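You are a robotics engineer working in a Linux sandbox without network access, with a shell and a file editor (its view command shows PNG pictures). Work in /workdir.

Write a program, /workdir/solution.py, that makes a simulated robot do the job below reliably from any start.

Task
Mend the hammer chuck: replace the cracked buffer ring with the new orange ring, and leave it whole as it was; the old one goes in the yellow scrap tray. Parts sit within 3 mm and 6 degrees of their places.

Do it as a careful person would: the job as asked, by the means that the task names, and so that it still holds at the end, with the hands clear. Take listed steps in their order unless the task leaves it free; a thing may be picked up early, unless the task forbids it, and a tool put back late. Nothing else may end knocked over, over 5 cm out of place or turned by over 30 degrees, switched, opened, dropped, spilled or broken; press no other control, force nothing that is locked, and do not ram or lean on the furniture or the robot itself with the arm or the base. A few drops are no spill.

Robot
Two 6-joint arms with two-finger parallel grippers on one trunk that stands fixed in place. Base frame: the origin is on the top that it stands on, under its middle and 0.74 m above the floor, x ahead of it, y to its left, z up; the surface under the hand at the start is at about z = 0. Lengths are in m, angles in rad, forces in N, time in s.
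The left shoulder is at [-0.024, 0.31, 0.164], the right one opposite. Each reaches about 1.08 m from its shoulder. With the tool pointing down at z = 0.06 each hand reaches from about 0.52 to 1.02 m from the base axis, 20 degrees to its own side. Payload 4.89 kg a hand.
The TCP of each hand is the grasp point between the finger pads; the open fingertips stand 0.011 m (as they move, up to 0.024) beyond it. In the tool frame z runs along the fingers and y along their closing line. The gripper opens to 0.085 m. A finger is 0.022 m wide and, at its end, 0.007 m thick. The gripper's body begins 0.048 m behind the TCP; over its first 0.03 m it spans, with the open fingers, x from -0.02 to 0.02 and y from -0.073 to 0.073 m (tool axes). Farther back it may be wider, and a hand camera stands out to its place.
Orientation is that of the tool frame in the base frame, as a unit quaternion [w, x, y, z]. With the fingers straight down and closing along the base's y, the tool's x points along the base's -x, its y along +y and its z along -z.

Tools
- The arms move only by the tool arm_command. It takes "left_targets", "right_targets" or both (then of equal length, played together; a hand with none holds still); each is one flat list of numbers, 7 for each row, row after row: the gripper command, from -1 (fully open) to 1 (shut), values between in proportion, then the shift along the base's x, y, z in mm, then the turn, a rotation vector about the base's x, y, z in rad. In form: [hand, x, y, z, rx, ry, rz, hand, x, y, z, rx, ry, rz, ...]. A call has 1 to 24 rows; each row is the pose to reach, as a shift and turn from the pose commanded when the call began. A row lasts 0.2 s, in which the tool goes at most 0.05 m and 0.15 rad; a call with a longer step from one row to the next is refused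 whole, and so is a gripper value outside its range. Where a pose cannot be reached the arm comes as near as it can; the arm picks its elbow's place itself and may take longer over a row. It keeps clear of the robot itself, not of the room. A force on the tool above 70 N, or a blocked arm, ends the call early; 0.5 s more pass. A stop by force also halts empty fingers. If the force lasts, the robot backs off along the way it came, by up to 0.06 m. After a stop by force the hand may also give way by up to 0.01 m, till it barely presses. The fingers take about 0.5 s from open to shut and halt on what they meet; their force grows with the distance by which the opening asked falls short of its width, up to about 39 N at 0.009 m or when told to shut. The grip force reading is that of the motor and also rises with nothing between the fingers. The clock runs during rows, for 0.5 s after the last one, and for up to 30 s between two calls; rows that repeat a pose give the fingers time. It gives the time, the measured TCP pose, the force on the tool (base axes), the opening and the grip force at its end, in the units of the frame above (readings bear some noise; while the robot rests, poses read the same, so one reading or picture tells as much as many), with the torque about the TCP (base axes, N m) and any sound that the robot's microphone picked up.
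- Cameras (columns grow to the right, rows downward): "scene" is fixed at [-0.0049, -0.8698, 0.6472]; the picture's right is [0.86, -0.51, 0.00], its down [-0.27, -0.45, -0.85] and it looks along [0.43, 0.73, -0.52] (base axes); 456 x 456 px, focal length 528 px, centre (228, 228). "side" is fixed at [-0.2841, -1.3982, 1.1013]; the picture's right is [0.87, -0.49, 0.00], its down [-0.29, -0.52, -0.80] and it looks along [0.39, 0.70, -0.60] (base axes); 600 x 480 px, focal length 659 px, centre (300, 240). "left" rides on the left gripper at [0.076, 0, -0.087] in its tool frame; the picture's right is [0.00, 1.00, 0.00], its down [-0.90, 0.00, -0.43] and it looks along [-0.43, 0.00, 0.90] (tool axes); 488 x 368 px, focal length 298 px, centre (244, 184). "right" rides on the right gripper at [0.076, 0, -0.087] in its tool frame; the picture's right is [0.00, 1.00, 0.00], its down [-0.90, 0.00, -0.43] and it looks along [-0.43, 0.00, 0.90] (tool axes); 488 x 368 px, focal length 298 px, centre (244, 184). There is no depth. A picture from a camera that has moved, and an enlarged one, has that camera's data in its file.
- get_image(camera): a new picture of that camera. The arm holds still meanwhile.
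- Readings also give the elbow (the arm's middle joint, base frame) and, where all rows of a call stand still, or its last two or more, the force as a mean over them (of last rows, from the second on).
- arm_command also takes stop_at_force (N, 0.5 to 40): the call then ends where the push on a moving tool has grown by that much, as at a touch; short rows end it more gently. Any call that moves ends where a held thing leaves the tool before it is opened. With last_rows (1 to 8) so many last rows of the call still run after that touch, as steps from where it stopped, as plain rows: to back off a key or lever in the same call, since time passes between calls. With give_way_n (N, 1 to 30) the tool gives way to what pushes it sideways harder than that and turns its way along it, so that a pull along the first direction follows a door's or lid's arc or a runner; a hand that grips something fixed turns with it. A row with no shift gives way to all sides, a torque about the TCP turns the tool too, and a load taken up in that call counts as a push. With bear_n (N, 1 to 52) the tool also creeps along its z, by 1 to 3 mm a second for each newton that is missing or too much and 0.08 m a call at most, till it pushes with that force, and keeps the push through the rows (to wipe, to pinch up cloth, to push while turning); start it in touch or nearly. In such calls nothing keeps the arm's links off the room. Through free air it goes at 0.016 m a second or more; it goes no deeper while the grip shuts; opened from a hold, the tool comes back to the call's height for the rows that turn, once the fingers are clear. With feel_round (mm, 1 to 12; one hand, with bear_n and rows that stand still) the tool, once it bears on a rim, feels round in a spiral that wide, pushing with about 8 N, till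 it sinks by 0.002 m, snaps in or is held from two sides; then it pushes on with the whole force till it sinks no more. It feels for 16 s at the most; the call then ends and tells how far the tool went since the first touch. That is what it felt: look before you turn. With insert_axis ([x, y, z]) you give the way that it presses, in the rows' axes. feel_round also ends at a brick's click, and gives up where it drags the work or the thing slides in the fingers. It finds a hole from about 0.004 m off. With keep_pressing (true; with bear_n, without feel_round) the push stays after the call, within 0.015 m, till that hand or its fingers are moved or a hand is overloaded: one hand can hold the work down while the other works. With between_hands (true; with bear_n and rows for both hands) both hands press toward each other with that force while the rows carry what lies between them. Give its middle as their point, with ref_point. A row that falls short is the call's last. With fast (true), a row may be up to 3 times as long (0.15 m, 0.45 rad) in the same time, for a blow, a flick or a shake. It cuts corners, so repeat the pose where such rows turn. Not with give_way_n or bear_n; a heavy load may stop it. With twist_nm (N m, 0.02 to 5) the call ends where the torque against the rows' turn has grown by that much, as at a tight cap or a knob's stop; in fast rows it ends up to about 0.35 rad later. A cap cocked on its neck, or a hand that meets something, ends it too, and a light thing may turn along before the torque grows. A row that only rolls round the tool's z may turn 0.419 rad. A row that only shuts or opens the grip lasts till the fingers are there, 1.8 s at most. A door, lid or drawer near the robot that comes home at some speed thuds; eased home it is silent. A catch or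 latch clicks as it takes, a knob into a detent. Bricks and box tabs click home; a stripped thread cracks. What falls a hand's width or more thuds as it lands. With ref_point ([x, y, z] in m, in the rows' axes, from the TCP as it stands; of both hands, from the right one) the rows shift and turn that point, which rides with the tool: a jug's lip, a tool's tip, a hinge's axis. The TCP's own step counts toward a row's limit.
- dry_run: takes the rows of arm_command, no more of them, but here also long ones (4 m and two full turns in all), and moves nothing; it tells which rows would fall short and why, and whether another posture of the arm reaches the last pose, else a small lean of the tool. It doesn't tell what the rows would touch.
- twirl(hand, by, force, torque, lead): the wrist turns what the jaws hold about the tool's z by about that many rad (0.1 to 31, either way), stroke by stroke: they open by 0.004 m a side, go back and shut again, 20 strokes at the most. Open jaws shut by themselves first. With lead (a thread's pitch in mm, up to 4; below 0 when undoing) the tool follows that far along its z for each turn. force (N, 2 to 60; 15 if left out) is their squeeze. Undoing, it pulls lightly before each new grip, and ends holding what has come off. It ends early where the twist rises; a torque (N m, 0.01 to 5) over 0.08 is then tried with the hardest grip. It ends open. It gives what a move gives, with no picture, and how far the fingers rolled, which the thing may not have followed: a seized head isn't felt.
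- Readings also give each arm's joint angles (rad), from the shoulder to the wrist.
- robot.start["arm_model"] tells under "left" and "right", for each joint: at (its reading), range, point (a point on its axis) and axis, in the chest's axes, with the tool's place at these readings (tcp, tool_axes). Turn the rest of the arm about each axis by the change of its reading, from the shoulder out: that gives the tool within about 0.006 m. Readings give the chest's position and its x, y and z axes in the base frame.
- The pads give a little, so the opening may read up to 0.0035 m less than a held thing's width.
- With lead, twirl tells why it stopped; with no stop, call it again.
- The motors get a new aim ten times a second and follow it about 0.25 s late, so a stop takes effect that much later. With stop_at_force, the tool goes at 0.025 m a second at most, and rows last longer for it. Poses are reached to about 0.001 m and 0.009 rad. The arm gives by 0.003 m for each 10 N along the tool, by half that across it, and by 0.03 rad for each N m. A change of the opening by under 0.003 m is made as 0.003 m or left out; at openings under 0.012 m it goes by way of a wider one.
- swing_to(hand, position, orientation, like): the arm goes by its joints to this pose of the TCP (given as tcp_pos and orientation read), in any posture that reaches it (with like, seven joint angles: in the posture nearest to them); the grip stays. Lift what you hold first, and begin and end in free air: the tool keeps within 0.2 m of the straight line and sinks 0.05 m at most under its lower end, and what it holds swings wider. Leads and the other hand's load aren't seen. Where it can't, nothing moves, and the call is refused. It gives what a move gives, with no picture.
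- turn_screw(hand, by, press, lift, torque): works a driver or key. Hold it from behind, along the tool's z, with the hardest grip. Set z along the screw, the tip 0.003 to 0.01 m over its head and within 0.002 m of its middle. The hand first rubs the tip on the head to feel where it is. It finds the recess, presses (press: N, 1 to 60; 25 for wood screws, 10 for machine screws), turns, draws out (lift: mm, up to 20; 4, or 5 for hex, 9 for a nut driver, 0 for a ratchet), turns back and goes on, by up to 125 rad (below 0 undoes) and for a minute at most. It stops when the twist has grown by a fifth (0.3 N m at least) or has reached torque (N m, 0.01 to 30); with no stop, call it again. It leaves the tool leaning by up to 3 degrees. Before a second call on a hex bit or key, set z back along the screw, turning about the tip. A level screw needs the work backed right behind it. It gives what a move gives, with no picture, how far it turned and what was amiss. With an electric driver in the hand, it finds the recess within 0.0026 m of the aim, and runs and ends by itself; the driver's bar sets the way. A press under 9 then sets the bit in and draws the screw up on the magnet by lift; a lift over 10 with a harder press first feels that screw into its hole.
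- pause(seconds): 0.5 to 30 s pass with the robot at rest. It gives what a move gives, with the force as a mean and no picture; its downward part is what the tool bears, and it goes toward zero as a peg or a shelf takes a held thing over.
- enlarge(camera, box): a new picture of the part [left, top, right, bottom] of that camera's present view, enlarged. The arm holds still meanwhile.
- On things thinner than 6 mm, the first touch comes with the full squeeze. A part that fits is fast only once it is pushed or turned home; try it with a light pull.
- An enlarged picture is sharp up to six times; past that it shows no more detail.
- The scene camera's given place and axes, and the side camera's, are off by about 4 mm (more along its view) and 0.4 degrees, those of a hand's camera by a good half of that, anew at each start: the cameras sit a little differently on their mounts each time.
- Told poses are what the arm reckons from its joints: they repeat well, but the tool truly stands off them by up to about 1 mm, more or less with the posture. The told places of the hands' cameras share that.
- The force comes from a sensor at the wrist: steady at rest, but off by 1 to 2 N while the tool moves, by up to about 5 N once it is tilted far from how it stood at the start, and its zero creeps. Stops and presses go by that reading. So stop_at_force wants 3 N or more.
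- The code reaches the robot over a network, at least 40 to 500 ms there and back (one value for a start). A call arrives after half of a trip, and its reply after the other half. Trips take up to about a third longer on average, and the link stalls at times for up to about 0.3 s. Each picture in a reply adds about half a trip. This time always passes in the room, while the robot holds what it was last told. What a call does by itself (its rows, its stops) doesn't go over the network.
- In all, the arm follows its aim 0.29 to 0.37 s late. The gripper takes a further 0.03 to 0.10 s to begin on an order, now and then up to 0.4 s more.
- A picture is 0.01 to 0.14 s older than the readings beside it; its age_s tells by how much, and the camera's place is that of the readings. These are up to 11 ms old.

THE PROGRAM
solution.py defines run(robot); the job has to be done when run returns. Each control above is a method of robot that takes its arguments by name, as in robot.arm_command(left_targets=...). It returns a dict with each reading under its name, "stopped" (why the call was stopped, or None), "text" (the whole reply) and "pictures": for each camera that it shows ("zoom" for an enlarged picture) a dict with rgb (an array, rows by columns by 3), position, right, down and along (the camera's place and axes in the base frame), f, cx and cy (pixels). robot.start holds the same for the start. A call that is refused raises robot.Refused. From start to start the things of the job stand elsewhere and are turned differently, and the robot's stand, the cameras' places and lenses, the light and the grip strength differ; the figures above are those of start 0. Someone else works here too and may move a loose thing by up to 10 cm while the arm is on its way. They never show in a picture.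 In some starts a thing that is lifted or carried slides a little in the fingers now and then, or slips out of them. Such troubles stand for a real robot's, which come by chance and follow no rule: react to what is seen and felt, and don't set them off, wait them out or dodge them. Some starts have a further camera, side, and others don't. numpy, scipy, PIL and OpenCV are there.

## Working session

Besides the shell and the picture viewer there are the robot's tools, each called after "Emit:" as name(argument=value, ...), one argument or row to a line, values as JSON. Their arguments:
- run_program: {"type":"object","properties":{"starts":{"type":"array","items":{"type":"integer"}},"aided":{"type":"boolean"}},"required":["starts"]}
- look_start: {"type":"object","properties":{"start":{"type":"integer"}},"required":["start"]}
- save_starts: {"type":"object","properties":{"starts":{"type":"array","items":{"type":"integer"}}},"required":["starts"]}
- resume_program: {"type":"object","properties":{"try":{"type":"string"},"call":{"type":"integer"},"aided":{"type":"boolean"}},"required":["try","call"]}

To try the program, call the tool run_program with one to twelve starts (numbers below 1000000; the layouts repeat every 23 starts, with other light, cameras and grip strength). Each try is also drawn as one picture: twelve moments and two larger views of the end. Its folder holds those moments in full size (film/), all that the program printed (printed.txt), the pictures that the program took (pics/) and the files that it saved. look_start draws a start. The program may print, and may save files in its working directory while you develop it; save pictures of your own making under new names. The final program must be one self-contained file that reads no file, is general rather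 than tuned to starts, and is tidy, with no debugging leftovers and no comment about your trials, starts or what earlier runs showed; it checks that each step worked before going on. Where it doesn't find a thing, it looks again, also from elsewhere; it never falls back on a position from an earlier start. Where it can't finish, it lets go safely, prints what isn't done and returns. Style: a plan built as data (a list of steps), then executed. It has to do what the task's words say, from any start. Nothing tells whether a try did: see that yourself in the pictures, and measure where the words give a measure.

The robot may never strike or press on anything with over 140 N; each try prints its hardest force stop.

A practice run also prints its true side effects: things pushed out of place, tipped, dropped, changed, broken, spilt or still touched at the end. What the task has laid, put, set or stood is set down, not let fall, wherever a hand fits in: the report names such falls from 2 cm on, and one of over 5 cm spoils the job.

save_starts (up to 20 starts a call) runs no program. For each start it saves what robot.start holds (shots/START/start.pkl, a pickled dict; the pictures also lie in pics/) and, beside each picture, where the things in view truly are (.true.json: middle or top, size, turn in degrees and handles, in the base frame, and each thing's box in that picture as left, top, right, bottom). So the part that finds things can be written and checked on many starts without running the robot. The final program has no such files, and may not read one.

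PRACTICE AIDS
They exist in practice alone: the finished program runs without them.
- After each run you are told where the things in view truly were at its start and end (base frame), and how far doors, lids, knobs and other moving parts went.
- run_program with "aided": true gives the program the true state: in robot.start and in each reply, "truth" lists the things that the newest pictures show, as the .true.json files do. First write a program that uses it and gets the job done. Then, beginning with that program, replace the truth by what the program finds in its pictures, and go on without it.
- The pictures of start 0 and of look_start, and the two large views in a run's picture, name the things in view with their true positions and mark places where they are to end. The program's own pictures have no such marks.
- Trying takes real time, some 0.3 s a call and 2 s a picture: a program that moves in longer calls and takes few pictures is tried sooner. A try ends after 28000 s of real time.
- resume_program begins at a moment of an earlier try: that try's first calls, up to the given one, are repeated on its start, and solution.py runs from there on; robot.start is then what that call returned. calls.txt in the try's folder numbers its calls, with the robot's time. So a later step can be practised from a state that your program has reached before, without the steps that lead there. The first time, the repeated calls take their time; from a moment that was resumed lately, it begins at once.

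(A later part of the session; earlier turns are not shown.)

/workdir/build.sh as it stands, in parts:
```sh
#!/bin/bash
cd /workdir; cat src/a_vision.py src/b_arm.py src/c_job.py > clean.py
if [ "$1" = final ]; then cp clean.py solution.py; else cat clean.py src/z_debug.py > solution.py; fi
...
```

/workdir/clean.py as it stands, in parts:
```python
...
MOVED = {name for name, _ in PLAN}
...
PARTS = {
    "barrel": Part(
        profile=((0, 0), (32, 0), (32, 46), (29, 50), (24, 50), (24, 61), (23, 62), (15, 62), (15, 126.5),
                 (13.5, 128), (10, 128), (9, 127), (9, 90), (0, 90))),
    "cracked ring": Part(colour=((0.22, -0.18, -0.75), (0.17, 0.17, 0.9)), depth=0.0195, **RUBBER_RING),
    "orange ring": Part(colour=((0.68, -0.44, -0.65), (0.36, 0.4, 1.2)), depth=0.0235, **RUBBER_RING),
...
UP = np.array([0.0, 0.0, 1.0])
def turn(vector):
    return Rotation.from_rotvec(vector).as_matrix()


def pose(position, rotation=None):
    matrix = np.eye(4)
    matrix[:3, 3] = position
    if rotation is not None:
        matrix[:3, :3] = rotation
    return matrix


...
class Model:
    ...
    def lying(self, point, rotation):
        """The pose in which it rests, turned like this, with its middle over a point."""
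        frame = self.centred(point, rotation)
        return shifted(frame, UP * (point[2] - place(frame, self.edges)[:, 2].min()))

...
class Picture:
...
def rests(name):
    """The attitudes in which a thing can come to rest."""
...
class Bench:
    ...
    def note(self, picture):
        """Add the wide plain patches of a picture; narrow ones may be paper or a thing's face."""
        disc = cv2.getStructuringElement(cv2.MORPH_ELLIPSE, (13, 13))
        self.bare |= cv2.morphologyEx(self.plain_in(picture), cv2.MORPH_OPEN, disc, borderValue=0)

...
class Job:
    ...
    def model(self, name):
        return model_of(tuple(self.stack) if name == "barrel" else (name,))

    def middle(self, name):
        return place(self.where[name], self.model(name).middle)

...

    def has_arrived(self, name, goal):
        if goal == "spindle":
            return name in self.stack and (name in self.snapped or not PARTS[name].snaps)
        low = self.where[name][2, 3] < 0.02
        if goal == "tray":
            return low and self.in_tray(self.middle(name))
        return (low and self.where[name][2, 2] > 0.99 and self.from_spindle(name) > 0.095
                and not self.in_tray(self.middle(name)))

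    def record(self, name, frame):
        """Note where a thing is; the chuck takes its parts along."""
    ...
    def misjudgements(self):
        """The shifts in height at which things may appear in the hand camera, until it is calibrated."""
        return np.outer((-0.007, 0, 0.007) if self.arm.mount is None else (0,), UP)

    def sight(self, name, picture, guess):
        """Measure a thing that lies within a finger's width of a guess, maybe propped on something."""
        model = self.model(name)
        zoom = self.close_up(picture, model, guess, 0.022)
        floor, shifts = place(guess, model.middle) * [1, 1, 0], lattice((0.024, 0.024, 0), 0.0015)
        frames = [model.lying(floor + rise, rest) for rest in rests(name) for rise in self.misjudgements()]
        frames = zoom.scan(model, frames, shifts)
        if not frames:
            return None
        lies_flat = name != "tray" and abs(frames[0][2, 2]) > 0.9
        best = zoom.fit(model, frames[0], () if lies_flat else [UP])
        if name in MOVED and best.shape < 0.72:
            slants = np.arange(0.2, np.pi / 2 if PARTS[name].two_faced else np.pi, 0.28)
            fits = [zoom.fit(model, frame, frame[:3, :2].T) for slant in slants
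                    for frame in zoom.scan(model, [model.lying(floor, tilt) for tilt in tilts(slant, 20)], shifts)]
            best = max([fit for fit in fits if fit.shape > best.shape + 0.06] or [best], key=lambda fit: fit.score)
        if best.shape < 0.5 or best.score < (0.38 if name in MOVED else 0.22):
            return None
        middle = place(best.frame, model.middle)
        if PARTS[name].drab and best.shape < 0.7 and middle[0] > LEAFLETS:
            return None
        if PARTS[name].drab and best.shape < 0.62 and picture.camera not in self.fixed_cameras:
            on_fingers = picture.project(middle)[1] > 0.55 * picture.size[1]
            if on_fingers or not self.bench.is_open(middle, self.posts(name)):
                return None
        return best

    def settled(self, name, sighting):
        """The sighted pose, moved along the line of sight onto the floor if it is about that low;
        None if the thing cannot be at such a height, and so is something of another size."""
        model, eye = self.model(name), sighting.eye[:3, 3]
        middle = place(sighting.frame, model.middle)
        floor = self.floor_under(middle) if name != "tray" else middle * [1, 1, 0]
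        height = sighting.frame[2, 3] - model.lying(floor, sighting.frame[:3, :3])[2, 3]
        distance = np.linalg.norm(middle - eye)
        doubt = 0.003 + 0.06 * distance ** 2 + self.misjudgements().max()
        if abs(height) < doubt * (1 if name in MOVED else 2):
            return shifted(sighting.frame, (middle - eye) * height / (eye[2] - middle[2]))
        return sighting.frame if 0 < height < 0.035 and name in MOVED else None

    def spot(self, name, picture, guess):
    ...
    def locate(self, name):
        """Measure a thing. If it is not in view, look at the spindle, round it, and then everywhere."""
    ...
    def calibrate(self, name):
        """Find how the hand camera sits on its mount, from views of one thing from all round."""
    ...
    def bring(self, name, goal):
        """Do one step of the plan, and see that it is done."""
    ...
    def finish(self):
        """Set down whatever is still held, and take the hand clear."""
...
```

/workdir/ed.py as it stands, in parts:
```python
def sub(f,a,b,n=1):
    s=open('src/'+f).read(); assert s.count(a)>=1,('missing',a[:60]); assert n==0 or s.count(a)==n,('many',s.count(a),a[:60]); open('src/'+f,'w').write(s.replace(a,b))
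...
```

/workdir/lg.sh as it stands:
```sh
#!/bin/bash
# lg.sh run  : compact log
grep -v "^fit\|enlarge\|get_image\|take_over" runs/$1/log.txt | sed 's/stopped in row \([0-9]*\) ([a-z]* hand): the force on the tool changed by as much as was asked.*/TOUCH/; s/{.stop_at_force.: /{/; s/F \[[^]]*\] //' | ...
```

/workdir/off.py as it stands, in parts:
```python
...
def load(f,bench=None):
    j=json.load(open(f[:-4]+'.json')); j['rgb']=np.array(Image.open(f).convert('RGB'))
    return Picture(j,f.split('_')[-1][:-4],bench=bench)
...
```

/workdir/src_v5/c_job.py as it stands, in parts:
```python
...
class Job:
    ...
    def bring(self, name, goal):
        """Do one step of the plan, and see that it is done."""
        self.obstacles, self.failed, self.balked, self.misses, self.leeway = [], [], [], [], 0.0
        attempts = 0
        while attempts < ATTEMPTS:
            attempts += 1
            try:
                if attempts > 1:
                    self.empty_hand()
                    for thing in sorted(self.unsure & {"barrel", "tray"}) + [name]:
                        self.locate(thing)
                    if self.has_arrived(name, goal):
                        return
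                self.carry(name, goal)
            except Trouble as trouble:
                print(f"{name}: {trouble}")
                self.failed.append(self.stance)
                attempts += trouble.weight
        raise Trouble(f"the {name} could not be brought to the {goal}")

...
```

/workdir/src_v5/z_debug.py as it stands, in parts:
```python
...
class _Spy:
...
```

Emit:
run_program(
  starts=[1039,1020,1002,1003,1004,1005,1007,1009,1010,1036],
  aided=true,
)

```text
start 1039: the program ran to its end; ended at 954 s after 444 calls; force stops 0; side effects: none; picture: runs/064_start1039/film.png
truly, at the start (base frame, m): hammer nose barrel middle [0.291, -0.41, 0.064], turned -87.0 degrees; orange ring middle [0.293, -0.28, 0.007], turned -45.0 degrees; grey grip sleeve middle [0.291, -0.41, 0.083], turned -87.0 degrees; black dust cap middle [0.291, -0.41, 0.12], turned -87.0 degrees; scrap tray top [0.421, -0.47, 0.004], turned -90.0 degrees; gearbox housing middle [0.286, -0.82, 0.038], turned -90.0 degrees; large ball bearing middle [0.376, -0.83, 0.005], turned -90.0 degrees; short bronze ring gear middle [0.366, -0.7, 0.007], turned -90.0 degrees; tall black ring gear middle [0.276, -0.7, 0.01], turned -90.0 degrees; gearbox end cover middle [0.453, -0.7, 0.008], turned -90.0 degrees; mixer gearbox leaflet middle [0.598, -0.945, 0.133], turned -90.0 degrees; output carrier middle [0.446, -1.062, 0.034], turned -90.0 degrees; grey terminal block middle [0.441, 0.115, 0.015], turned -90.0 degrees; cordless drill leaflet middle [0.587, 0.245, 0.133], turned -90.0 degrees; upper drill shell middle [0.342, 0.018, 0.012], turned -90.0 degrees; green control board middle [0.441, 0.175, 0.016], turned -90.0 degrees
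truly, at the end (base frame, m): hammer nose barrel middle [0.291, -0.41, 0.064], turned -87.0 degrees; orange ring middle [0.291, -0.41, 0.069], turned -4.0 degrees; grey grip sleeve middle [0.291, -0.411, 0.083], turned -119.0 degrees; black dust cap middle [0.291, -0.41, 0.12], turned -84.0 degrees; cracked buffer ring middle [0.42, -0.47, 0.011], turned -24.0 degrees; scrap tray top [0.421, -0.47, 0.004], turned -90.0 degrees; cordless drill leaflet middle [0.587, 0.245, 0.133], turned -90.0 degrees; blue capacitor middle [0.441, 0.23, 0.015], turned -90.0 degrees; drill motor middle [0.444, 0.31, 0.018], turned -90.0 degrees; green control board middle [0.441, 0.175, 0.016], turned -90.0 degrees; yellow scrap tray middle [0.421, -0.47, 0.015], turned -90.0 degrees; grey terminal block middle [0.441, 0.115, 0.015], turned -90.0 degrees; hammer chuck leaflet middle [0.586, -0.348, 0.133], turned -88.0 degrees; upper drill shell middle [0.342, 0.018, 0.012], turned -90.0 degrees; tall black ring gear middle [0.276, -0.7, 0.01], turned -90.0 degrees; short bronze ring gear middle [0.366, -0.7, 0.007], turned -90.0 degrees
dust cap: dropped by the harness
stop ring: dropped by the harness
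orange ring: it is not seen between the fingers
grip sleeve: dropped by the harness
grip sleeve: it sits badly in the fingers
grip sleeve: it sits badly in the fingers
The chuck is mended and the cracked ring lies in the scrap tray.
calls 444 clock 953.8 cpu 199

start 1020: the program ran to its end; ended at 634 s after 376 calls; force stops 0; side effects: none; picture: runs/064_start1020/film.png
truly, at the start (base frame, m): hammer nose barrel middle [0.395, -0.346, 0.064], turned -68.0 degrees; orange ring middle [0.366, -0.535, 0.007], turned 162.0 degrees; grey grip sleeve middle [0.395, -0.346, 0.083], turned -68.0 degrees; black dust cap middle [0.395, -0.346, 0.12], turned -68.0 degrees; scrap tray top [0.214, -0.406, 0.004], turned -9.0 degrees; hammer chuck leaflet middle [0.581, -0.395, 0.133], turned -88.0 degrees; cordless drill leaflet middle [0.587, 0.195, 0.133], turned -90.0 degrees; grey terminal block middle [0.441, 0.065, 0.015], turned -90.0 degrees; green control board middle [0.441, 0.125, 0.016], turned -90.0 degrees; upper drill shell middle [0.342, -0.032, 0.012], turned -90.0 degrees; blue capacitor middle [0.441, 0.18, 0.015], turned -90.0 degrees; yellow scrap tray middle [0.214, -0.406, 0.015], turned -9.0 degrees; drill motor middle [0.444, 0.26, 0.018], turned -90.0 degrees
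truly, at the end (base frame, m): hammer nose barrel middle [0.395, -0.346, 0.064], turned -68.0 degrees; orange ring middle [0.395, -0.346, 0.069], turned 128.0 degrees; grey grip sleeve middle [0.395, -0.346, 0.083], turned -71.0 degrees; black dust cap middle [0.395, -0.346, 0.12], turned -68.0 degrees; cracked buffer ring middle [0.223, -0.409, 0.011], turned 43.0 degrees; scrap tray top [0.217, -0.406, 0.004], turned -9.0 degrees; hammer chuck leaflet middle [0.581, -0.395, 0.133], turned -88.0 degrees; cordless drill leaflet middle [0.587, 0.195, 0.133], turned -90.0 degrees; drill motor middle [0.444, 0.26, 0.018], turned -90.0 degrees; blue capacitor middle [0.441, 0.18, 0.015], turned -90.0 degrees; green control board middle [0.441, 0.125, 0.016], turned -90.0 degrees; yellow scrap tray middle [0.217, -0.406, 0.015], turned -9.0 degrees; lower drill shell middle [0.287, 0.166, 0.018], turned -90.0 degrees; grey terminal block middle [0.441, 0.065, 0.015], turned -90.0 degrees; trigger switch middle [0.201, 0.388, 0.016], turned -90.0 degrees; upper drill shell middle [0.342, -0.032, 0.012], turned -90.0 degrees
stop ring: it slipped out of the fingers
orange ring: it does not go over the tip of the spindle
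orange ring: it is not seen between the fingers
stop ring: the fingers did not close on it
The chuck is mended and the cracked ring lies in the scrap tray.
calls 376 clock 633.8 cpu 71

start 1002: the program ran to its end; ended at 3015 s after 546 calls; force stops 0; side effects: th cap on the floor; picture: runs/064_start1002/film.png
truly, at the start (base frame, m): hammer nose barrel middle [0.377, -0.146, 0.064], turned -107.0 degrees; orange ring middle [0.199, -0.407, 0.007], turned -154.0 degrees; grey grip sleeve middle [0.377, -0.146, 0.083], turned -107.0 degrees; black dust cap middle [0.377, -0.146, 0.12], turned -107.0 degrees; scrap tray top [0.375, -0.33, 0.004], turned 31.0 degrees; short bronze ring gear middle [0.416, -0.6, 0.007], turned -90.0 degrees; hammer chuck leaflet middle [0.598, -0.246, 0.133], turned -85.0 degrees; yellow scrap tray middle [0.375, -0.33, 0.015], turned 31.0 degrees; gearbox end cover middle [0.503, -0.6, 0.008], turned -90.0 degrees; tall black ring gear middle [0.326, -0.6, 0.01], turned -90.0 degrees; upper drill shell middle [0.392, 0.118, 0.012], turned -90.0 degrees; drill battery middle [0.259, 0.165, 0.024], turned -90.0 degrees; gearbox housing middle [0.336, -0.72, 0.038], turned -90.0 degrees; large ball bearing middle [0.426, -0.73, 0.005], turned -90.0 degrees
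truly, at the end (base frame, m): hammer nose barrel middle [0.377, -0.146, 0.064], turned -107.0 degrees; orange ring middle [0.199, -0.407, 0.007], turned -154.0 degrees; grey grip sleeve middle [0.377, -0.146, 0.083], turned -107.0 degrees; scrap tray top [0.375, -0.33, 0.004], turned 31.0 degrees; lower drill shell middle [0.337, 0.316, 0.018], turned -90.0 degrees; blue capacitor middle [0.491, 0.33, 0.015], turned -90.0 degrees; cordless drill leaflet middle [0.637, 0.345, 0.133], turned -90.0 degrees; green control board middle [0.491, 0.275, 0.016], turned -90.0 degrees; drill motor middle [0.494, 0.41, 0.018], turned -90.0 degrees; grey terminal block middle [0.491, 0.215, 0.015], turned -90.0 degrees; drill battery middle [0.259, 0.165, 0.024], turned -90.0 degrees; upper drill shell middle [0.392, 0.118, 0.012], turned -90.0 degrees; trigger switch middle [0.251, 0.538, 0.016], turned -90.0 degrees
dust cap: dropped by the harness
dust cap: neither hand can get to it
dust cap: the dust cap is nowhere to be seen
dust cap: the dust cap is not where it was
dust cap: the dust cap is nowhere to be seen
dust cap: the dust cap is not where it was
dust cap: the dust cap is nowhere to be seen
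Stopped: the dust cap could not be brought to the bench. Not done: dust cap to the bench, grip sleeve to the bench, stop ring to the bench, cracked ring to the tray, orange ring to the spindle, stop ring to the spindle, grip sleeve to the spindle, dust cap to the spindle
calls 546 clock 2998.8 cpu 2548

start 1003: the program ran to its end; ended at 599 s after 383 calls; force stops 0; side effects: none; picture: runs/064_start1003/film.png
truly, at the start (base frame, m): hammer nose barrel middle [0.401, -0.287, 0.064], turned -151.0 degrees; orange ring middle [0.352, -0.454, 0.007], turned 36.0 degrees; grey grip sleeve middle [0.401, -0.287, 0.083], turned -151.0 degrees; black dust cap middle [0.401, -0.287, 0.12], turned -151.0 degrees; scrap tray top [0.471, -0.47, 0.004], turned -90.0 degrees; hammer chuck leaflet middle [0.635, -0.259, 0.133], turned -91.0 degrees; yellow scrap tray middle [0.471, -0.47, 0.015], turned -90.0 degrees; upper drill shell middle [0.392, 0.018, 0.012], turned -90.0 degrees; grey terminal block middle [0.491, 0.115, 0.015], turned -90.0 degrees; short bronze ring gear middle [0.416, -0.7, 0.007], turned -90.0 degrees; tall black ring gear middle [0.326, -0.7, 0.01], turned -90.0 degrees; gearbox end cover middle [0.503, -0.7, 0.008], turned -90.0 degrees; green control board middle [0.491, 0.175, 0.016], turned -90.0 degrees; cordless drill leaflet middle [0.637, 0.245, 0.133], turned -90.0 degrees; blue capacitor middle [0.491, 0.23, 0.015], turned -90.0 degrees; gearbox housing middle [0.336, -0.82, 0.038], turned -90.0 degrees
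truly, at the end (base frame, m): hammer nose barrel middle [0.401, -0.287, 0.064], turned -151.0 degrees; orange ring middle [0.401, -0.287, 0.069], turned 41.0 degrees; grey grip sleeve middle [0.401, -0.287, 0.083], turned -150.0 degrees; black dust cap middle [0.401, -0.287, 0.12], turned -157.0 degrees; cracked buffer ring middle [0.454, -0.473, 0.011], turned -8.0 degrees; scrap tray top [0.472, -0.47, 0.004], turned -91.0 degrees; hammer chuck leaflet middle [0.635, -0.259, 0.133], turned -91.0 degrees; cordless drill leaflet middle [0.637, 0.245, 0.133], turned -90.0 degrees; blue capacitor middle [0.491, 0.23, 0.015], turned -90.0 degrees; lower drill shell middle [0.337, 0.216, 0.018], turned -90.0 degrees; drill motor middle [0.494, 0.31, 0.018], turned -90.0 degrees; green control board middle [0.491, 0.175, 0.016], turned -90.0 degrees; grey terminal block middle [0.491, 0.115, 0.015], turned -90.0 degrees; yellow scrap tray middle [0.472, -0.47, 0.015], turned -91.0 degrees; drill battery middle [0.259, 0.065, 0.024], turned -90.0 degrees; upper drill shell middle [0.392, 0.018, 0.012], turned -90.0 degrees
grip sleeve: dropped by the harness
cracked ring: dropped by the harness
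orange ring: dropped by the harness
stop ring: it slipped out of the fingers
dust cap: it slipped out of the fingers
The chuck is mended and the cracked ring lies in the scrap tray.
calls 383 clock 598.7 cpu 112

start 1004: the program ran to its end; ended at 560 s after 357 calls; force stops 0; side effects: none; picture: runs/064_start1004/film.png
truly, at the start (base frame, m): hammer nose barrel middle [0.345, -0.323, 0.064], turned -32.0 degrees; orange ring middle [0.357, -0.54, 0.007], turned 118.0 degrees; grey grip sleeve middle [0.345, -0.323, 0.083], turned -32.0 degrees; black dust cap middle [0.345, -0.323, 0.12], turned -32.0 degrees; scrap tray top [0.471, -0.52, 0.004], turned -90.0 degrees; upper drill shell middle [0.392, -0.032, 0.012], turned -90.0 degrees; grey terminal block middle [0.491, 0.065, 0.015], turned -90.0 degrees; green control board middle [0.491, 0.125, 0.016], turned -90.0 degrees; hammer chuck leaflet middle [0.633, -0.359, 0.133], turned -90.0 degrees; drill battery middle [0.259, 0.015, 0.024], turned -90.0 degrees; yellow scrap tray middle [0.471, -0.52, 0.015], turned -90.0 degrees; blue capacitor middle [0.491, 0.18, 0.015], turned -90.0 degrees; cordless drill leaflet middle [0.637, 0.195, 0.133], turned -90.0 degrees; lower drill shell middle [0.337, 0.166, 0.018], turned -90.0 degrees; drill motor middle [0.494, 0.26, 0.018], turned -90.0 degrees; gearbox end cover middle [0.503, -0.75, 0.008], turned -90.0 degrees
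truly, at the end (base frame, m): hammer nose barrel middle [0.344, -0.323, 0.064], turned -32.0 degrees; orange ring middle [0.344, -0.323, 0.069], turned 79.0 degrees; grey grip sleeve middle [0.344, -0.323, 0.083], turned -33.0 degrees; black dust cap middle [0.344, -0.323, 0.12], turned -34.0 degrees; cracked buffer ring middle [0.469, -0.527, 0.011], turned -21.0 degrees; scrap tray top [0.47, -0.528, 0.004], turned -92.0 degrees; drill motor middle [0.494, 0.26, 0.018], turned -90.0 degrees; cordless drill leaflet middle [0.637, 0.195, 0.133], turned -90.0 degrees; blue capacitor middle [0.491, 0.18, 0.015], turned -90.0 degrees; lower drill shell middle [0.337, 0.166, 0.018], turned -90.0 degrees; green control board middle [0.491, 0.125, 0.016], turned -90.0 degrees; hammer chuck leaflet middle [0.633, -0.359, 0.133], turned -90.0 degrees; grey terminal block middle [0.491, 0.065, 0.015], turned -90.0 degrees; yellow scrap tray middle [0.47, -0.528, 0.015], turned -92.0 degrees; upper drill shell middle [0.392, -0.032, 0.012], turned -90.0 degrees; drill battery middle [0.259, 0.015, 0.024], turned -90.0 degrees
dust cap: dropped by the harness
stop ring: dropped by the harness
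orange ring: it does not go over the tip of the spindle
orange ring: the spindle was not under it
The chuck is mended and the cracked ring lies in the scrap tray.
calls 357 clock 559.5 cpu 82

start 1005: the program ran to its end; ended at 2611 s after 698 calls; force stops 0; side effects: none; picture: runs/064_start1005/film.png
truly, at the start (base frame, m): hammer nose barrel middle [0.397, -0.281, 0.064], turned -51.0 degrees; orange ring middle [0.314, -0.502, 0.007], turned 141.0 degrees; grey grip sleeve middle [0.397, -0.281, 0.083], turned -51.0 degrees; black dust cap middle [0.397, -0.281, 0.12], turned -51.0 degrees; scrap tray top [0.471, -0.52, 0.004], turned -90.0 degrees; yellow scrap tray middle [0.471, -0.52, 0.015], turned -90.0 degrees; hammer chuck leaflet middle [0.644, -0.385, 0.133], turned -90.0 degrees; gearbox end cover middle [0.503, -0.75, 0.008], turned -90.0 degrees; short bronze ring gear middle [0.416, -0.75, 0.007], turned -90.0 degrees; upper drill shell middle [0.392, -0.032, 0.012], turned -90.0 degrees; tall black ring gear middle [0.326, -0.75, 0.01], turned -90.0 degrees; drill battery middle [0.259, 0.015, 0.024], turned -90.0 degrees; grey terminal block middle [0.491, 0.065, 0.015], turned -90.0 degrees; green control board middle [0.491, 0.125, 0.016], turned -90.0 degrees; lower drill shell middle [0.337, 0.166, 0.018], turned -90.0 degrees; large ball bearing middle [0.426, -0.88, 0.005], turned -90.0 degrees
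truly, at the end (base frame, m): hammer nose barrel middle [0.397, -0.281, 0.064], turned -51.0 degrees; orange ring middle [0.397, -0.281, 0.069], turned -143.0 degrees; grey grip sleeve middle [0.397, -0.281, 0.083], turned -51.0 degrees; black dust cap middle [0.397, -0.281, 0.12], turned -67.0 degrees; cracked buffer ring middle [0.468, -0.517, 0.011], turned 37.0 degrees; scrap tray top [0.471, -0.52, 0.004], turned -90.0 degrees; drill motor middle [0.494, 0.26, 0.018], turned -90.0 degrees; cordless drill leaflet middle [0.637, 0.195, 0.133], turned -90.0 degrees; blue capacitor middle [0.491, 0.18, 0.015], turned -90.0 degrees; hammer chuck leaflet middle [0.645, -0.385, 0.133], turned -90.0 degrees; lower drill shell middle [0.337, 0.166, 0.018], turned -90.0 degrees; green control board middle [0.491, 0.125, 0.016], turned -90.0 degrees; upper drill shell middle [0.392, -0.032, 0.012], turned -90.0 degrees; grey terminal block middle [0.491, 0.065, 0.015], turned -90.0 degrees; trigger switch middle [0.251, 0.388, 0.016], turned -90.0 degrees; yellow scrap tray middle [0.471, -0.52, 0.015], turned -90.0 degrees
dust cap: dropped by the harness
dust cap: the dust cap is nowhere to be seen
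stop ring: dropped by the harness
cracked ring: dropped by the harness
orange ring: it sits badly in the fingers
orange ring: dropped by the harness
orange ring: it sits badly in the fingers
The chuck is mended and the cracked ring lies in the scrap tray.
calls 698 clock 2610.6 cpu 1476

start 1007: the program ran to its end; ended at 526 s after 339 calls; force stops 0; side effects: none; picture: runs/064_start1007/film.png
truly, at the start (base frame, m): hammer nose barrel middle [0.332, -0.213, 0.064], turned -110.0 degrees; orange ring middle [0.243, -0.375, 0.007], turned -72.0 degrees; grey grip sleeve middle [0.332, -0.213, 0.083], turned -110.0 degrees; black dust cap middle [0.332, -0.213, 0.12], turned -110.0 degrees; scrap tray top [0.383, -0.361, 0.004], turned 25.0 degrees; hammer chuck leaflet middle [0.603, -0.202, 0.133], turned -97.0 degrees; short bronze ring gear middle [0.416, -0.6, 0.007], turned -90.0 degrees; tall black ring gear middle [0.326, -0.6, 0.01], turned -90.0 degrees; upper drill shell middle [0.392, 0.118, 0.012], turned -90.0 degrees; gearbox end cover middle [0.503, -0.6, 0.008], turned -90.0 degrees; gearbox housing middle [0.336, -0.72, 0.038], turned -90.0 degrees; large ball bearing middle [0.426, -0.73, 0.005], turned -90.0 degrees; yellow scrap tray middle [0.383, -0.361, 0.015], turned 25.0 degrees; grey terminal block middle [0.491, 0.215, 0.015], turned -90.0 degrees
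truly, at the end (base frame, m): hammer nose barrel middle [0.332, -0.213, 0.064], turned -110.0 degrees; orange ring middle [0.332, -0.214, 0.069], turned 32.0 degrees; grey grip sleeve middle [0.333, -0.214, 0.083], turned -112.0 degrees; black dust cap middle [0.332, -0.213, 0.12], turned -110.0 degrees; cracked buffer ring middle [0.383, -0.359, 0.011], turned 126.0 degrees; scrap tray top [0.384, -0.362, 0.004], turned 26.0 degrees; yellow scrap tray middle [0.384, -0.362, 0.015], turned 26.0 degrees; hammer chuck leaflet middle [0.603, -0.202, 0.133], turned -97.0 degrees
orange ring: dropped by the harness
stop ring: dropped by the harness
The chuck is mended and the cracked ring lies in the scrap tray.
calls 339 clock 526.3 cpu 68

start 1009: the program ran to its end; ended at 1157 s after 530 calls; force stops 0; side effects: none; picture: runs/064_start1009/film.png
truly, at the start (base frame, m): hammer nose barrel middle [0.433, -0.182, 0.064], turned -116.0 degrees; orange ring middle [0.227, -0.353, 0.007], turned -141.0 degrees; grey grip sleeve middle [0.433, -0.182, 0.083], turned -116.0 degrees; black dust cap middle [0.433, -0.182, 0.12], turned -116.0 degrees; scrap tray top [0.471, -0.37, 0.004], turned -90.0 degrees; upper drill shell middle [0.392, 0.118, 0.012], turned -90.0 degrees; yellow scrap tray middle [0.471, -0.37, 0.015], turned -90.0 degrees; short bronze ring gear middle [0.416, -0.6, 0.007], turned -90.0 degrees; gearbox end cover middle [0.503, -0.6, 0.008], turned -90.0 degrees; tall black ring gear middle [0.326, -0.6, 0.01], turned -90.0 degrees; hammer chuck leaflet middle [0.64, -0.23, 0.133], turned -90.0 degrees; drill battery middle [0.259, 0.165, 0.024], turned -90.0 degrees; grey terminal block middle [0.491, 0.215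, 0.015], turned -90.0 degrees; gearbox housing middle [0.336, -0.72, 0.038], turned -90.0 degrees; large ball bearing middle [0.426, -0.73, 0.005], turned -90.0 degrees
truly, at the end (base frame, m): hammer nose barrel middle [0.432, -0.182, 0.064], turned -116.0 degrees; bronze stop ring middle [0.432, -0.182, 0.081], turned -116.0 degrees; grey grip sleeve middle [0.433, -0.182, 0.083], turned -114.0 degrees; black dust cap middle [0.432, -0.182, 0.12], turned -116.0 degrees; cracked buffer ring middle [0.453, -0.37, 0.011], turned 173.0 degrees; scrap tray top [0.471, -0.371, 0.004], turned -89.0 degrees; hammer chuck leaflet middle [0.64, -0.23, 0.133], turned -90.0 degrees; yellow scrap tray middle [0.471, -0.371, 0.015], turned -89.0 degrees; upper drill shell middle [0.392, 0.118, 0.012], turned -90.0 degrees
cracked ring: dropped by the harness
cracked ring: the cracked ring is not where it was
cracked ring: the cracked ring is not where it was
cracked ring: the cracked ring is nowhere to be seen
The chuck is mended and the cracked ring lies in the scrap tray.
calls 530 clock 1156.3 cpu 262

start 1010: the program ran to its end; ended at 797 s after 384 calls; force stops 0; side effects: th old buffer was dropped, not set down; picture: runs/064_start1010/film.png
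truly, at the start (base frame, m): hammer nose barrel middle [0.334, -0.184, 0.064], turned -137.0 degrees; orange ring middle [0.258, -0.422, 0.007], turned -131.0 degrees; grey grip sleeve middle [0.334, -0.184, 0.083], turned -137.0 degrees; black dust cap middle [0.334, -0.184, 0.12], turned -137.0 degrees; scrap tray top [0.375, -0.337, 0.004], turned 12.0 degrees; hammer chuck leaflet middle [0.578, -0.189, 0.133], turned -92.0 degrees; gearbox end cover middle [0.503, -0.6, 0.008], turned -90.0 degrees; short bronze ring gear middle [0.416, -0.6, 0.007], turned -90.0 degrees; upper drill shell middle [0.392, 0.118, 0.012], turned -90.0 degrees; tall black ring gear middle [0.326, -0.6, 0.01], turned -90.0 degrees; large ball bearing middle [0.426, -0.73, 0.005], turned -90.0 degrees; gearbox housing middle [0.336, -0.72, 0.038], turned -90.0 degrees; drill battery middle [0.259, 0.165, 0.024], turned -90.0 degrees; mixer gearbox leaflet middle [0.648, -0.845, 0.133], turned -90.0 degrees; yellow scrap tray middle [0.375, -0.337, 0.015], turned 12.0 degrees
truly, at the end (base frame, m): hammer nose barrel middle [0.332, -0.183, 0.064], turned -137.0 degrees; bronze stop ring middle [0.333, -0.183, 0.081], turned -138.0 degrees; grey grip sleeve middle [0.332, -0.183, 0.083], turned -30.0 degrees; black dust cap middle [0.332, -0.183, 0.12], turned -142.0 degrees; cracked buffer ring middle [0.362, -0.324, 0.011], turned -170.0 degrees; scrap tray top [0.375, -0.337, 0.004], turned 12.0 degrees; hammer chuck leaflet middle [0.578, -0.189, 0.133], turned -92.0 degrees; yellow scrap tray middle [0.375, -0.337, 0.015], turned 12.0 degrees; upper drill shell middle [0.392, 0.118, 0.012], turned -90.0 degrees
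grip sleeve: dropped by the harness
cracked ring: dropped by the harness
orange ring: dropped by the harness
orange ring: it is not seen between the fingers
The chuck is mended and the cracked ring lies in the scrap tray.
calls 384 clock 797.3 cpu 331

start 1036: the program ran to its end; ended at 1574 s after 719 calls; force stops 0; side effects: none; picture: runs/064_start1036/film.png
truly, at the start (base frame, m): hammer nose barrel middle [0.205, -0.333, 0.064], turned -35.0 degrees; orange ring middle [0.399, -0.225, 0.007], turned 86.0 degrees; grey grip sleeve middle [0.205, -0.333, 0.083], turned -35.0 degrees; black dust cap middle [0.205, -0.333, 0.12], turned -35.0 degrees; scrap tray top [0.471, -0.37, 0.004], turned -90.0 degrees; upper drill shell middle [0.392, 0.118, 0.012], turned -90.0 degrees; yellow scrap tray middle [0.471, -0.37, 0.015], turned -90.0 degrees; hammer chuck leaflet middle [0.629, -0.239, 0.133], turned -90.0 degrees; drill battery middle [0.259, 0.165, 0.024], turned -90.0 degrees; tall black ring gear middle [0.326, -0.6, 0.01], turned -90.0 degrees; grey terminal block middle [0.491, 0.215, 0.015], turned -90.0 degrees; short bronze ring gear middle [0.416, -0.6, 0.007], turned -90.0 degrees
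truly, at the end (base frame, m): hammer nose barrel middle [0.204, -0.335, 0.064], turned -35.0 degrees; orange ring middle [0.204, -0.335, 0.069], turned 22.0 degrees; bronze stop ring middle [0.261, -0.229, 0.055], turned 22.0 degrees; grey grip sleeve middle [0.277, -0.218, 0.025], turned -39.0 degrees; black dust cap middle [0.106, -0.256, 0.012], turned -110.0 degrees; cracked buffer ring middle [0.467, -0.37, 0.011], turned -22.0 degrees; scrap tray top [0.472, -0.37, 0.004], turned -90.0 degrees; hammer chuck leaflet middle [0.629, -0.239, 0.133], turned -90.0 degrees; yellow scrap tray middle [0.472, -0.37, 0.015], turned -90.0 degrees
stop ring: it slipped out of the fingers
stop ring: the fingers met something on the way down
stop ring: neither hand can get to it
stop ring: dropped by the harness
stop ring: the stop ring is nowhere to be seen
stop ring: the stop ring is nowhere to be seen
stop ring: the stop ring is nowhere to be seen
stop ring: neither hand can get to it
stop ring: the stop ring is not where it was
Stopped: the stop ring could not be brought to the spindle. Not done: stop ring to the spindle, grip sleeve to the spindle, dust cap to the spindle
calls 719 clock 1573.6 cpu 769
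```

```bash
cd /workdir; ./lg.sh 064_start1002 140 | grep -A22 -m1 "^DROP" | grep -v "^choose"; echo; ./lg.sh 064_start1036 140 | grep -A400 -m1 "^DROP" | grep -E "^(DROP|spot|search|pick)" | head -14;  ./lg.sh 064_start1036 140 | grep -A900 -m1 "^DROP" | grep -E "^(spot.*True|search)" | head; echo; ./lg.sh 064_start1005 140 | grep -A400 -m1 "^DROP" | grep -E "^(DROP|spot|search|pick)" | head -14
```

```text
DROP dust cap (429.0 -38.5 190.3) 0.5
   #64 t91 l (463.4 -18.9 190.3) w85.1 gf0.0   ['heard: thud']
set_aside [] TROUBLE dropped by the harness
   #65 t93 l (464.4 -19.0 190.1) w85.1 gf0.0   ['heard: thud, thud, thud, thud']
   #66 t95 l (464.4 -19.0 190.0) w0.0 gf18.4   
   #67 t97 l (464.4 -19.0 190.0) w56.0 gf0.0   
spot ['dust cap'] False (466.0 -18.7 176.6) az1.00 ERR(2634.0 2054.3 894.6) tilt90 4 2.1s
   #74 t143 l (377.6 -145.1 189.7) w56.0 gf0.1   
spot_on_spindle ['dust cap'] False (466.0 -18.7 176.6) az1.00 ERR(2674.0 2074.3 894.6) tilt90 4 0.9s
spot ['dust cap'] False (383.8 -309.9 26.0) az0.00 ERR(2591.8 1783.1 744.0) tilt90 4 8.4s
   #86 t234 l (378.7 -145.2 190.0) w56.0 gf0.1   
spot_on_spindle ['dust cap'] False (383.8 -309.9 26.0) az0.00 ERR(2591.8 1783.1 744.0) tilt90 4 0.9s
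   #97 t326 l (499.3 162.7 329.9) w56.0 gf0.0   
   #98 t328 l (501.2 186.8 330.7) w56.0 gf0.1 {10}  
   #99 t329 l (499.3 209.7 329.6) w56.0 gf0.0   
spot ['dust cap'] False (526.3 209.4 22.0) az0.00 ERR(2734.3 2302.4 740.0) tilt90 4 0.1s
   #106 t354 l (500.4 224.6 330.2) w56.0 gf0.1   
spot ['dust cap'] False (557.4 224.9 22.0) az0.00 ERR(2765.4 2317.9 740.0) tilt90 4 2.5s
   #115 t434 l (500.6 225.6 330.3) w56.0 gf0.0 {10}  
   #116 t436 l (455.2 269.4 329.6) w56.0 gf0.1   
spot ['dust cap'] False (455.4 270.2 21.9) az-0.37 ERR(2663.4 2363.2 739.9) tilt90 4 0.1s
   #123 t469 l (445.0 261.5 330.2) w56.0 gf0.0   
spot ['dust cap'] False (445.1 260.9 22.0) az-0.06 ERR(2653.1 2353.9 740.0) tilt90 4 0.1s

DROP stop ring (220.6 -306.8 189.8) 0.0
spot ['stop ring'] False (191.8 -334.9 170.3) az1.00 ERR(-69.2 -105.9 115.3) tilt180 2 0.1s
spot_on_spindle ['stop ring'] False (191.8 -334.9 170.3) az1.00 ERR(-69.2 -105.9 115.3) tilt180 2 0.3s
spot ['stop ring'] False (456.0 -321.8 25.6) az0.57 ERR(195.0 -92.8 -29.4) tilt180 2 3.0s
spot ['stop ring'] False (495.2 -339.3 26.6) az0.47 ERR(234.2 -110.3 -28.4) tilt180 2 3.4s
spot ['stop ring'] False (261.3 -236.5 41.8) az0.97 ERR(0.3 -7.5 -13.2) tilt180 2 0.8s
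search ['stop ring'] TROUBLE the stop ring is nowhere to be seen
spot ['stop ring'] False (261.3 -236.5 41.8) az0.97 ERR(0.3 -7.5 -13.2) tilt180 2 0.8s
spot_on_spindle ['stop ring'] False (261.3 -236.5 41.8) az0.97 ERR(0.3 -7.5 -13.2) tilt180 2 0.3s
spot ['stop ring'] False (256.8 -238.4 43.4) az0.97 ERR(-4.2 -9.4 -11.6) tilt180 2 1.6s
spot ['stop ring'] False (456.1 -321.8 25.6) az0.57 ERR(195.1 -92.8 -29.4) tilt180 2 3.8s
spot ['stop ring'] False (495.2 -335.8 26.6) az0.47 ERR(234.2 -106.8 -28.4) tilt180 2 3.5s
spot ['stop ring'] False (260.7 -237.9 38.6) az0.97 ERR(-0.3 -8.9 -16.4) tilt180 2 0.7s
search ['stop ring'] TROUBLE the stop ring is nowhere to be seen
search ['stop ring'] TROUBLE the stop ring is nowhere to be seen
search ['stop ring'] TROUBLE the stop ring is nowhere to be seen
search ['stop ring'] TROUBLE the stop ring is nowhere to be seen
spot ['stop ring'] True (461.5 -320.2 23.4) az0.00 ERR(200.5 -91.2 -31.6) tilt180 2 3.6s
search ['stop ring'] None (461.5 -320.2 23.4) az0.00 ERR(200.5 -91.2 -31.6) tilt180 2 39.0s
search ['stop ring'] None (440.5 -371.5 27.4) az0.00 ERR(179.5 -142.5 -27.6) tilt180 2 73.7s

DROP dust cap (388.3 -211.1 189.6) 0.0
spot ['dust cap'] False (403.2 -247.6 176.4) az1.00 ERR(11.2 -156.6 154.4) tilt31 4 4.7s
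spot_on_spindle ['dust cap'] False (403.2 -247.6 176.4) az1.00 ERR(11.2 -156.6 154.4) tilt31 4 0.8s
spot ['dust cap'] False (517.9 -1.7 22.0) az-0.00 ERR(125.9 89.3 0.0) tilt31 4 0.1s
spot ['dust cap'] False (388.6 311.1 23.4) az0.13 ERR(-3.4 402.1 1.4) tilt31 4 0.2s
spot ['dust cap'] False (217.1 -519.6 22.1) az0.01 ERR(-174.9 -428.6 0.1) tilt31 4 0.1s
spot ['dust cap'] False (387.0 311.1 23.4) az0.13 ERR(-5.0 402.1 1.4) tilt31 4 0.2s
search ['dust cap'] TROUBLE the dust cap is nowhere to be seen
spot ['dust cap'] False (387.0 311.1 23.4) az0.13 ERR(-5.0 402.1 1.4) tilt31 4 0.2s
spot_on_spindle ['dust cap'] False (387.0 311.1 23.4) az0.13 ERR(-5.0 402.1 1.4) tilt31 4 0.9s
spot ['dust cap'] False (76.3 -304.0 21.7) az-0.27 ERR(-315.7 -213.0 -0.3) tilt31 4 4.1s
spot ['dust cap'] True (391.9 -91.0 21.2) az0.87 ERR(-0.1 0.0 -0.8) tilt31 4 3.2s
search ['dust cap'] None (391.9 -91.0 21.2) az0.87 ERR(-0.1 0.0 -0.8) tilt31 4 408.2s
spot ['dust cap'] True (391.4 -90.5 21.5) az0.86 ERR(-0.6 0.5 -0.5) tilt31 4 3.6s
```

```bash
cd /workdir; python3 - <<'E'
from ed import *
sub('c_job.py','''    def has_arrived(self''','''    def perches(self, name, point):
        """The heights at which a thing may rest at a point: that of the bench, and the tops of loose parts there."""
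        others = MOVED & self.where.keys() - {name, self.held, *self.stack} if name in MOVED else ()
        return [0] + [PARTS[other].height for other in others if self.where[other][2, 3] < 0.02
                      and np.linalg.norm((self.middle(other) - point)[:2]) < PARTS[other].radius + 0.01]

    def has_arrived(self''')
sub('c_job.py','''        frames = [model.lying(floor + rise, rest) for rest in rests(name) for rise in self.misjudgements()]
''','''        frames = [model.lying(floor + UP * perch + rise, rest)
                  for perch in self.perches(name, floor) for rest in rests(name) for rise in self.misjudgements()]
''')
sub('c_job.py','''        return sighting.frame if 0 < height < 0.035 and name in MOVED else None
''','''        highest = max(0.035, max(self.perches(name, middle)) + 0.015)
        return sighting.frame if 0 < height < highest and name in MOVED else None
''')
E
awk 'length>120{print FILENAME": "FNR}' src/[abc]*.py; ./lg.sh 064_start1036 140 | grep -A6 -m1 "^DROP"; grep -n "^calib" runs/064_start1036/log.txt; n=$(grep -A3 -m1 "^DROP" runs/064_start1036/log.txt | grep -o "t[0-9]* " | head -1); echo $n; grep "arm_command" runs/064_start1036/calls.txt | awk -v t=${n:1} '$2>t-3 && $2<t+12'
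cat > exp6.py <<'E'
import pickle, glob, json
from PIL import Image
def run(robot):
    spy=_Spy(robot); now=robot.start
    spy.start=pickle.load(open('/workdir/shots/1036/start.pkl','rb'))
    job=Job(spy)
    job.stack=['barrel','orange ring']; job.record('barrel',pose([.204,-.335,0]))
    for a in job.arms: a.reading=now
    job.arm=job.arms[1]; job.parked=[job.arms[0]]; job.arm.opening=job.arm.width
    for f in glob.glob('/workdir/runs/064_start1036/pics/0[012]*_left.png'):
        j=json.load(open(f[:-4]+'.json')); j['rgb']=np.array(Image.open(f).convert('RGB')); job.bench.note(Picture(j))
    job.record('dust cap',pose([.106,-.256,0])); job.record('grip sleeve',pose([.277,-.218,0])); job.record('cracked ring',pose([.467,-.37,0.004]))
    job.record('tray',pose([.472,-.37,0],turn(UP*np.pi/2))); job.record('stop ring',pose([.192,-.335,0.17]))
    try:
        job.calibrate('barrel'); job.locate('stop ring')
        job.bring('stop ring','spindle')
    except Trouble as t: print('STOP',t)
    job.finish(); print(job.robot.n,job.robot.clock)
E
./build.sh; cat clean.py src/z_debug.py exp6.py > solution.py
```

```text
DROP stop ring (220.6 -306.8 189.8) 0.0
   #266 t448 l (193.0 -335.5 190.2) w84.9 gf0.0   
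slide_on [] TROUBLE dropped by the harness
   #267 t449 l (193.1 -335.6 190.2) w84.9 gf0.0   
   #268 t451 l (193.2 -335.5 190.1) w0.0 gf18.4   
   #269 t453 l (193.1 -335.5 190.1) w58.8 gf0.0   
spot ['stop ring'] False (191.8 -334.9 170.3) az1.00 ERR(-69.2 -105.9 115.3) tilt180 2 0.1s
64:calibrate ['barrel'] (2.2 1.8 -2.3)(-0.8 1.7 -1.0) 1.2s
t448
265 446.0 s arm_command
266 447.8 s arm_command
267 448.9 s arm_command
268 450.9 s arm_command
269 452.7 s arm_command
1509 solution.py
```

Emit:
resume_program(
  try="064_start1036",
  call=269,
  aided=true,
)

```text
start 1036: the program ran to its end; ended at 462 s after 5 calls; force stops 0; side effects: none; picture: runs/065_start1036/film.png
truly, at the start (base frame, m): hammer nose barrel middle [0.205, -0.333, 0.064], turned -35.0 degrees; orange ring middle [0.399, -0.225, 0.007], turned 86.0 degrees; grey grip sleeve middle [0.205, -0.333, 0.083], turned -35.0 degrees; black dust cap middle [0.205, -0.333, 0.12], turned -35.0 degrees; scrap tray top [0.471, -0.37, 0.004], turned -90.0 degrees; upper drill shell middle [0.392, 0.118, 0.012], turned -90.0 degrees; yellow scrap tray middle [0.471, -0.37, 0.015], turned -90.0 degrees; hammer chuck leaflet middle [0.629, -0.239, 0.133], turned -90.0 degrees; drill battery middle [0.259, 0.165, 0.024], turned -90.0 degrees; tall black ring gear middle [0.326, -0.6, 0.01], turned -90.0 degrees; grey terminal block middle [0.491, 0.215, 0.015], turned -90.0 degrees; short bronze ring gear middle [0.416, -0.6, 0.007], turned -90.0 degrees
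truly, at the end (base frame, m): hammer nose barrel middle [0.204, -0.335, 0.064], turned -35.0 degrees; orange ring middle [0.204, -0.335, 0.069], turned 22.0 degrees; bronze stop ring middle [0.261, -0.229, 0.055], turned 22.0 degrees; grey grip sleeve middle [0.277, -0.218, 0.025], turned -39.0 degrees; black dust cap middle [0.106, -0.256, 0.012], turned -110.0 degrees; cracked buffer ring middle [0.467, -0.37, 0.011], turned -22.0 degrees; scrap tray top [0.472, -0.37, 0.004], turned -90.0 degrees; yellow scrap tray middle [0.472, -0.37, 0.015], turned -90.0 degrees; tall black ring gear middle [0.326, -0.6, 0.01], turned -90.0 degrees; short bronze ring gear middle [0.416, -0.6, 0.007], turned -90.0 degrees
STOP the barrel could not be seen from several sides
5 461.9
```

```bash
cd /workdir; sed -i "s/; job.record('stop ring',pose(\[.192,-.335,0.17\]))//; s/job.calibrate('barrel'); job.locate/job.arm.mount=pose([.0022,.0018,-.0023],turn([-.0008,.0017,-.001])); job.record('stop ring',pose([.192,-.335,0.17])); job.locate/" exp6.py; cat clean.py src/z_debug.py exp6.py > solution.py
```

```text
(no output)
```

Emit:
resume_program(
  try="064_start1036",
  call=269,
  aided=true,
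)

```text
start 1036: the program ran to its end; ended at 538 s after 46 calls; force stops 0; side effects: none; picture: runs/066_start1036/film.png
truly, at the start (base frame, m): hammer nose barrel middle [0.205, -0.333, 0.064], turned -35.0 degrees; orange ring middle [0.399, -0.225, 0.007], turned 86.0 degrees; grey grip sleeve middle [0.205, -0.333, 0.083], turned -35.0 degrees; black dust cap middle [0.205, -0.333, 0.12], turned -35.0 degrees; scrap tray top [0.471, -0.37, 0.004], turned -90.0 degrees; upper drill shell middle [0.392, 0.118, 0.012], turned -90.0 degrees; yellow scrap tray middle [0.471, -0.37, 0.015], turned -90.0 degrees; hammer chuck leaflet middle [0.629, -0.239, 0.133], turned -90.0 degrees; drill battery middle [0.259, 0.165, 0.024], turned -90.0 degrees; tall black ring gear middle [0.326, -0.6, 0.01], turned -90.0 degrees; grey terminal block middle [0.491, 0.215, 0.015], turned -90.0 degrees; short bronze ring gear middle [0.416, -0.6, 0.007], turned -90.0 degrees
truly, at the end (base frame, m): hammer nose barrel middle [0.203, -0.334, 0.064], turned -34.0 degrees; orange ring middle [0.203, -0.334, 0.069], turned 22.0 degrees; bronze stop ring middle [0.203, -0.334, 0.081], turned 127.0 degrees; grey grip sleeve middle [0.277, -0.218, 0.025], turned -39.0 degrees; black dust cap middle [0.106, -0.256, 0.012], turned -110.0 degrees; cracked buffer ring middle [0.467, -0.37, 0.011], turned -22.0 degrees; scrap tray top [0.472, -0.37, 0.004], turned -90.0 degrees; yellow scrap tray middle [0.472, -0.37, 0.015], turned -90.0 degrees; tall black ring gear middle [0.326, -0.6, 0.01], turned -90.0 degrees
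46 537.6
```

```bash
cd /workdir; python3 - <<'E'
from ed import *
sub('c_job.py','''    except Trouble as trouble:
        print(f"Stopped:''','''    except (Trouble, robot.Refused) as trouble:
        print(f"Stopped:''')
E
./build.sh final; awk 'length>120{print FILENAME": "FNR}' solution.py; python3 -m pyflakes solution.py 2>&1 | head; grep -n -i "open(\|truth\|pickle\|debug\|harness\|trial\|start [0-9]" solution.py; python3 - <<'E'
import ast,re
src=open('/workdir/solution.py').read(); t=ast.parse(src)
names=[n.name for n in ast.walk(t) if isinstance(n,(ast.FunctionDef,ast.ClassDef))]+[x.id for n in t.body if isinstance(n,ast.Assign) for x in n.targets if isinstance(x,ast.Name)]
print('unused:',[n for n in names if len(re.findall(r'\b'+n+r'\b',src))<2])
E
rm -rf src_v6; cp -r src src_v6; cp solution.py final_v4.py
```

```text
1454 solution.py
python3.13: No module named pyflakes
400:    def is_open(self, point, posts):
809:            if on_fingers or not self.bench.is_open(middle, self.posts(name)):
unused: []
```

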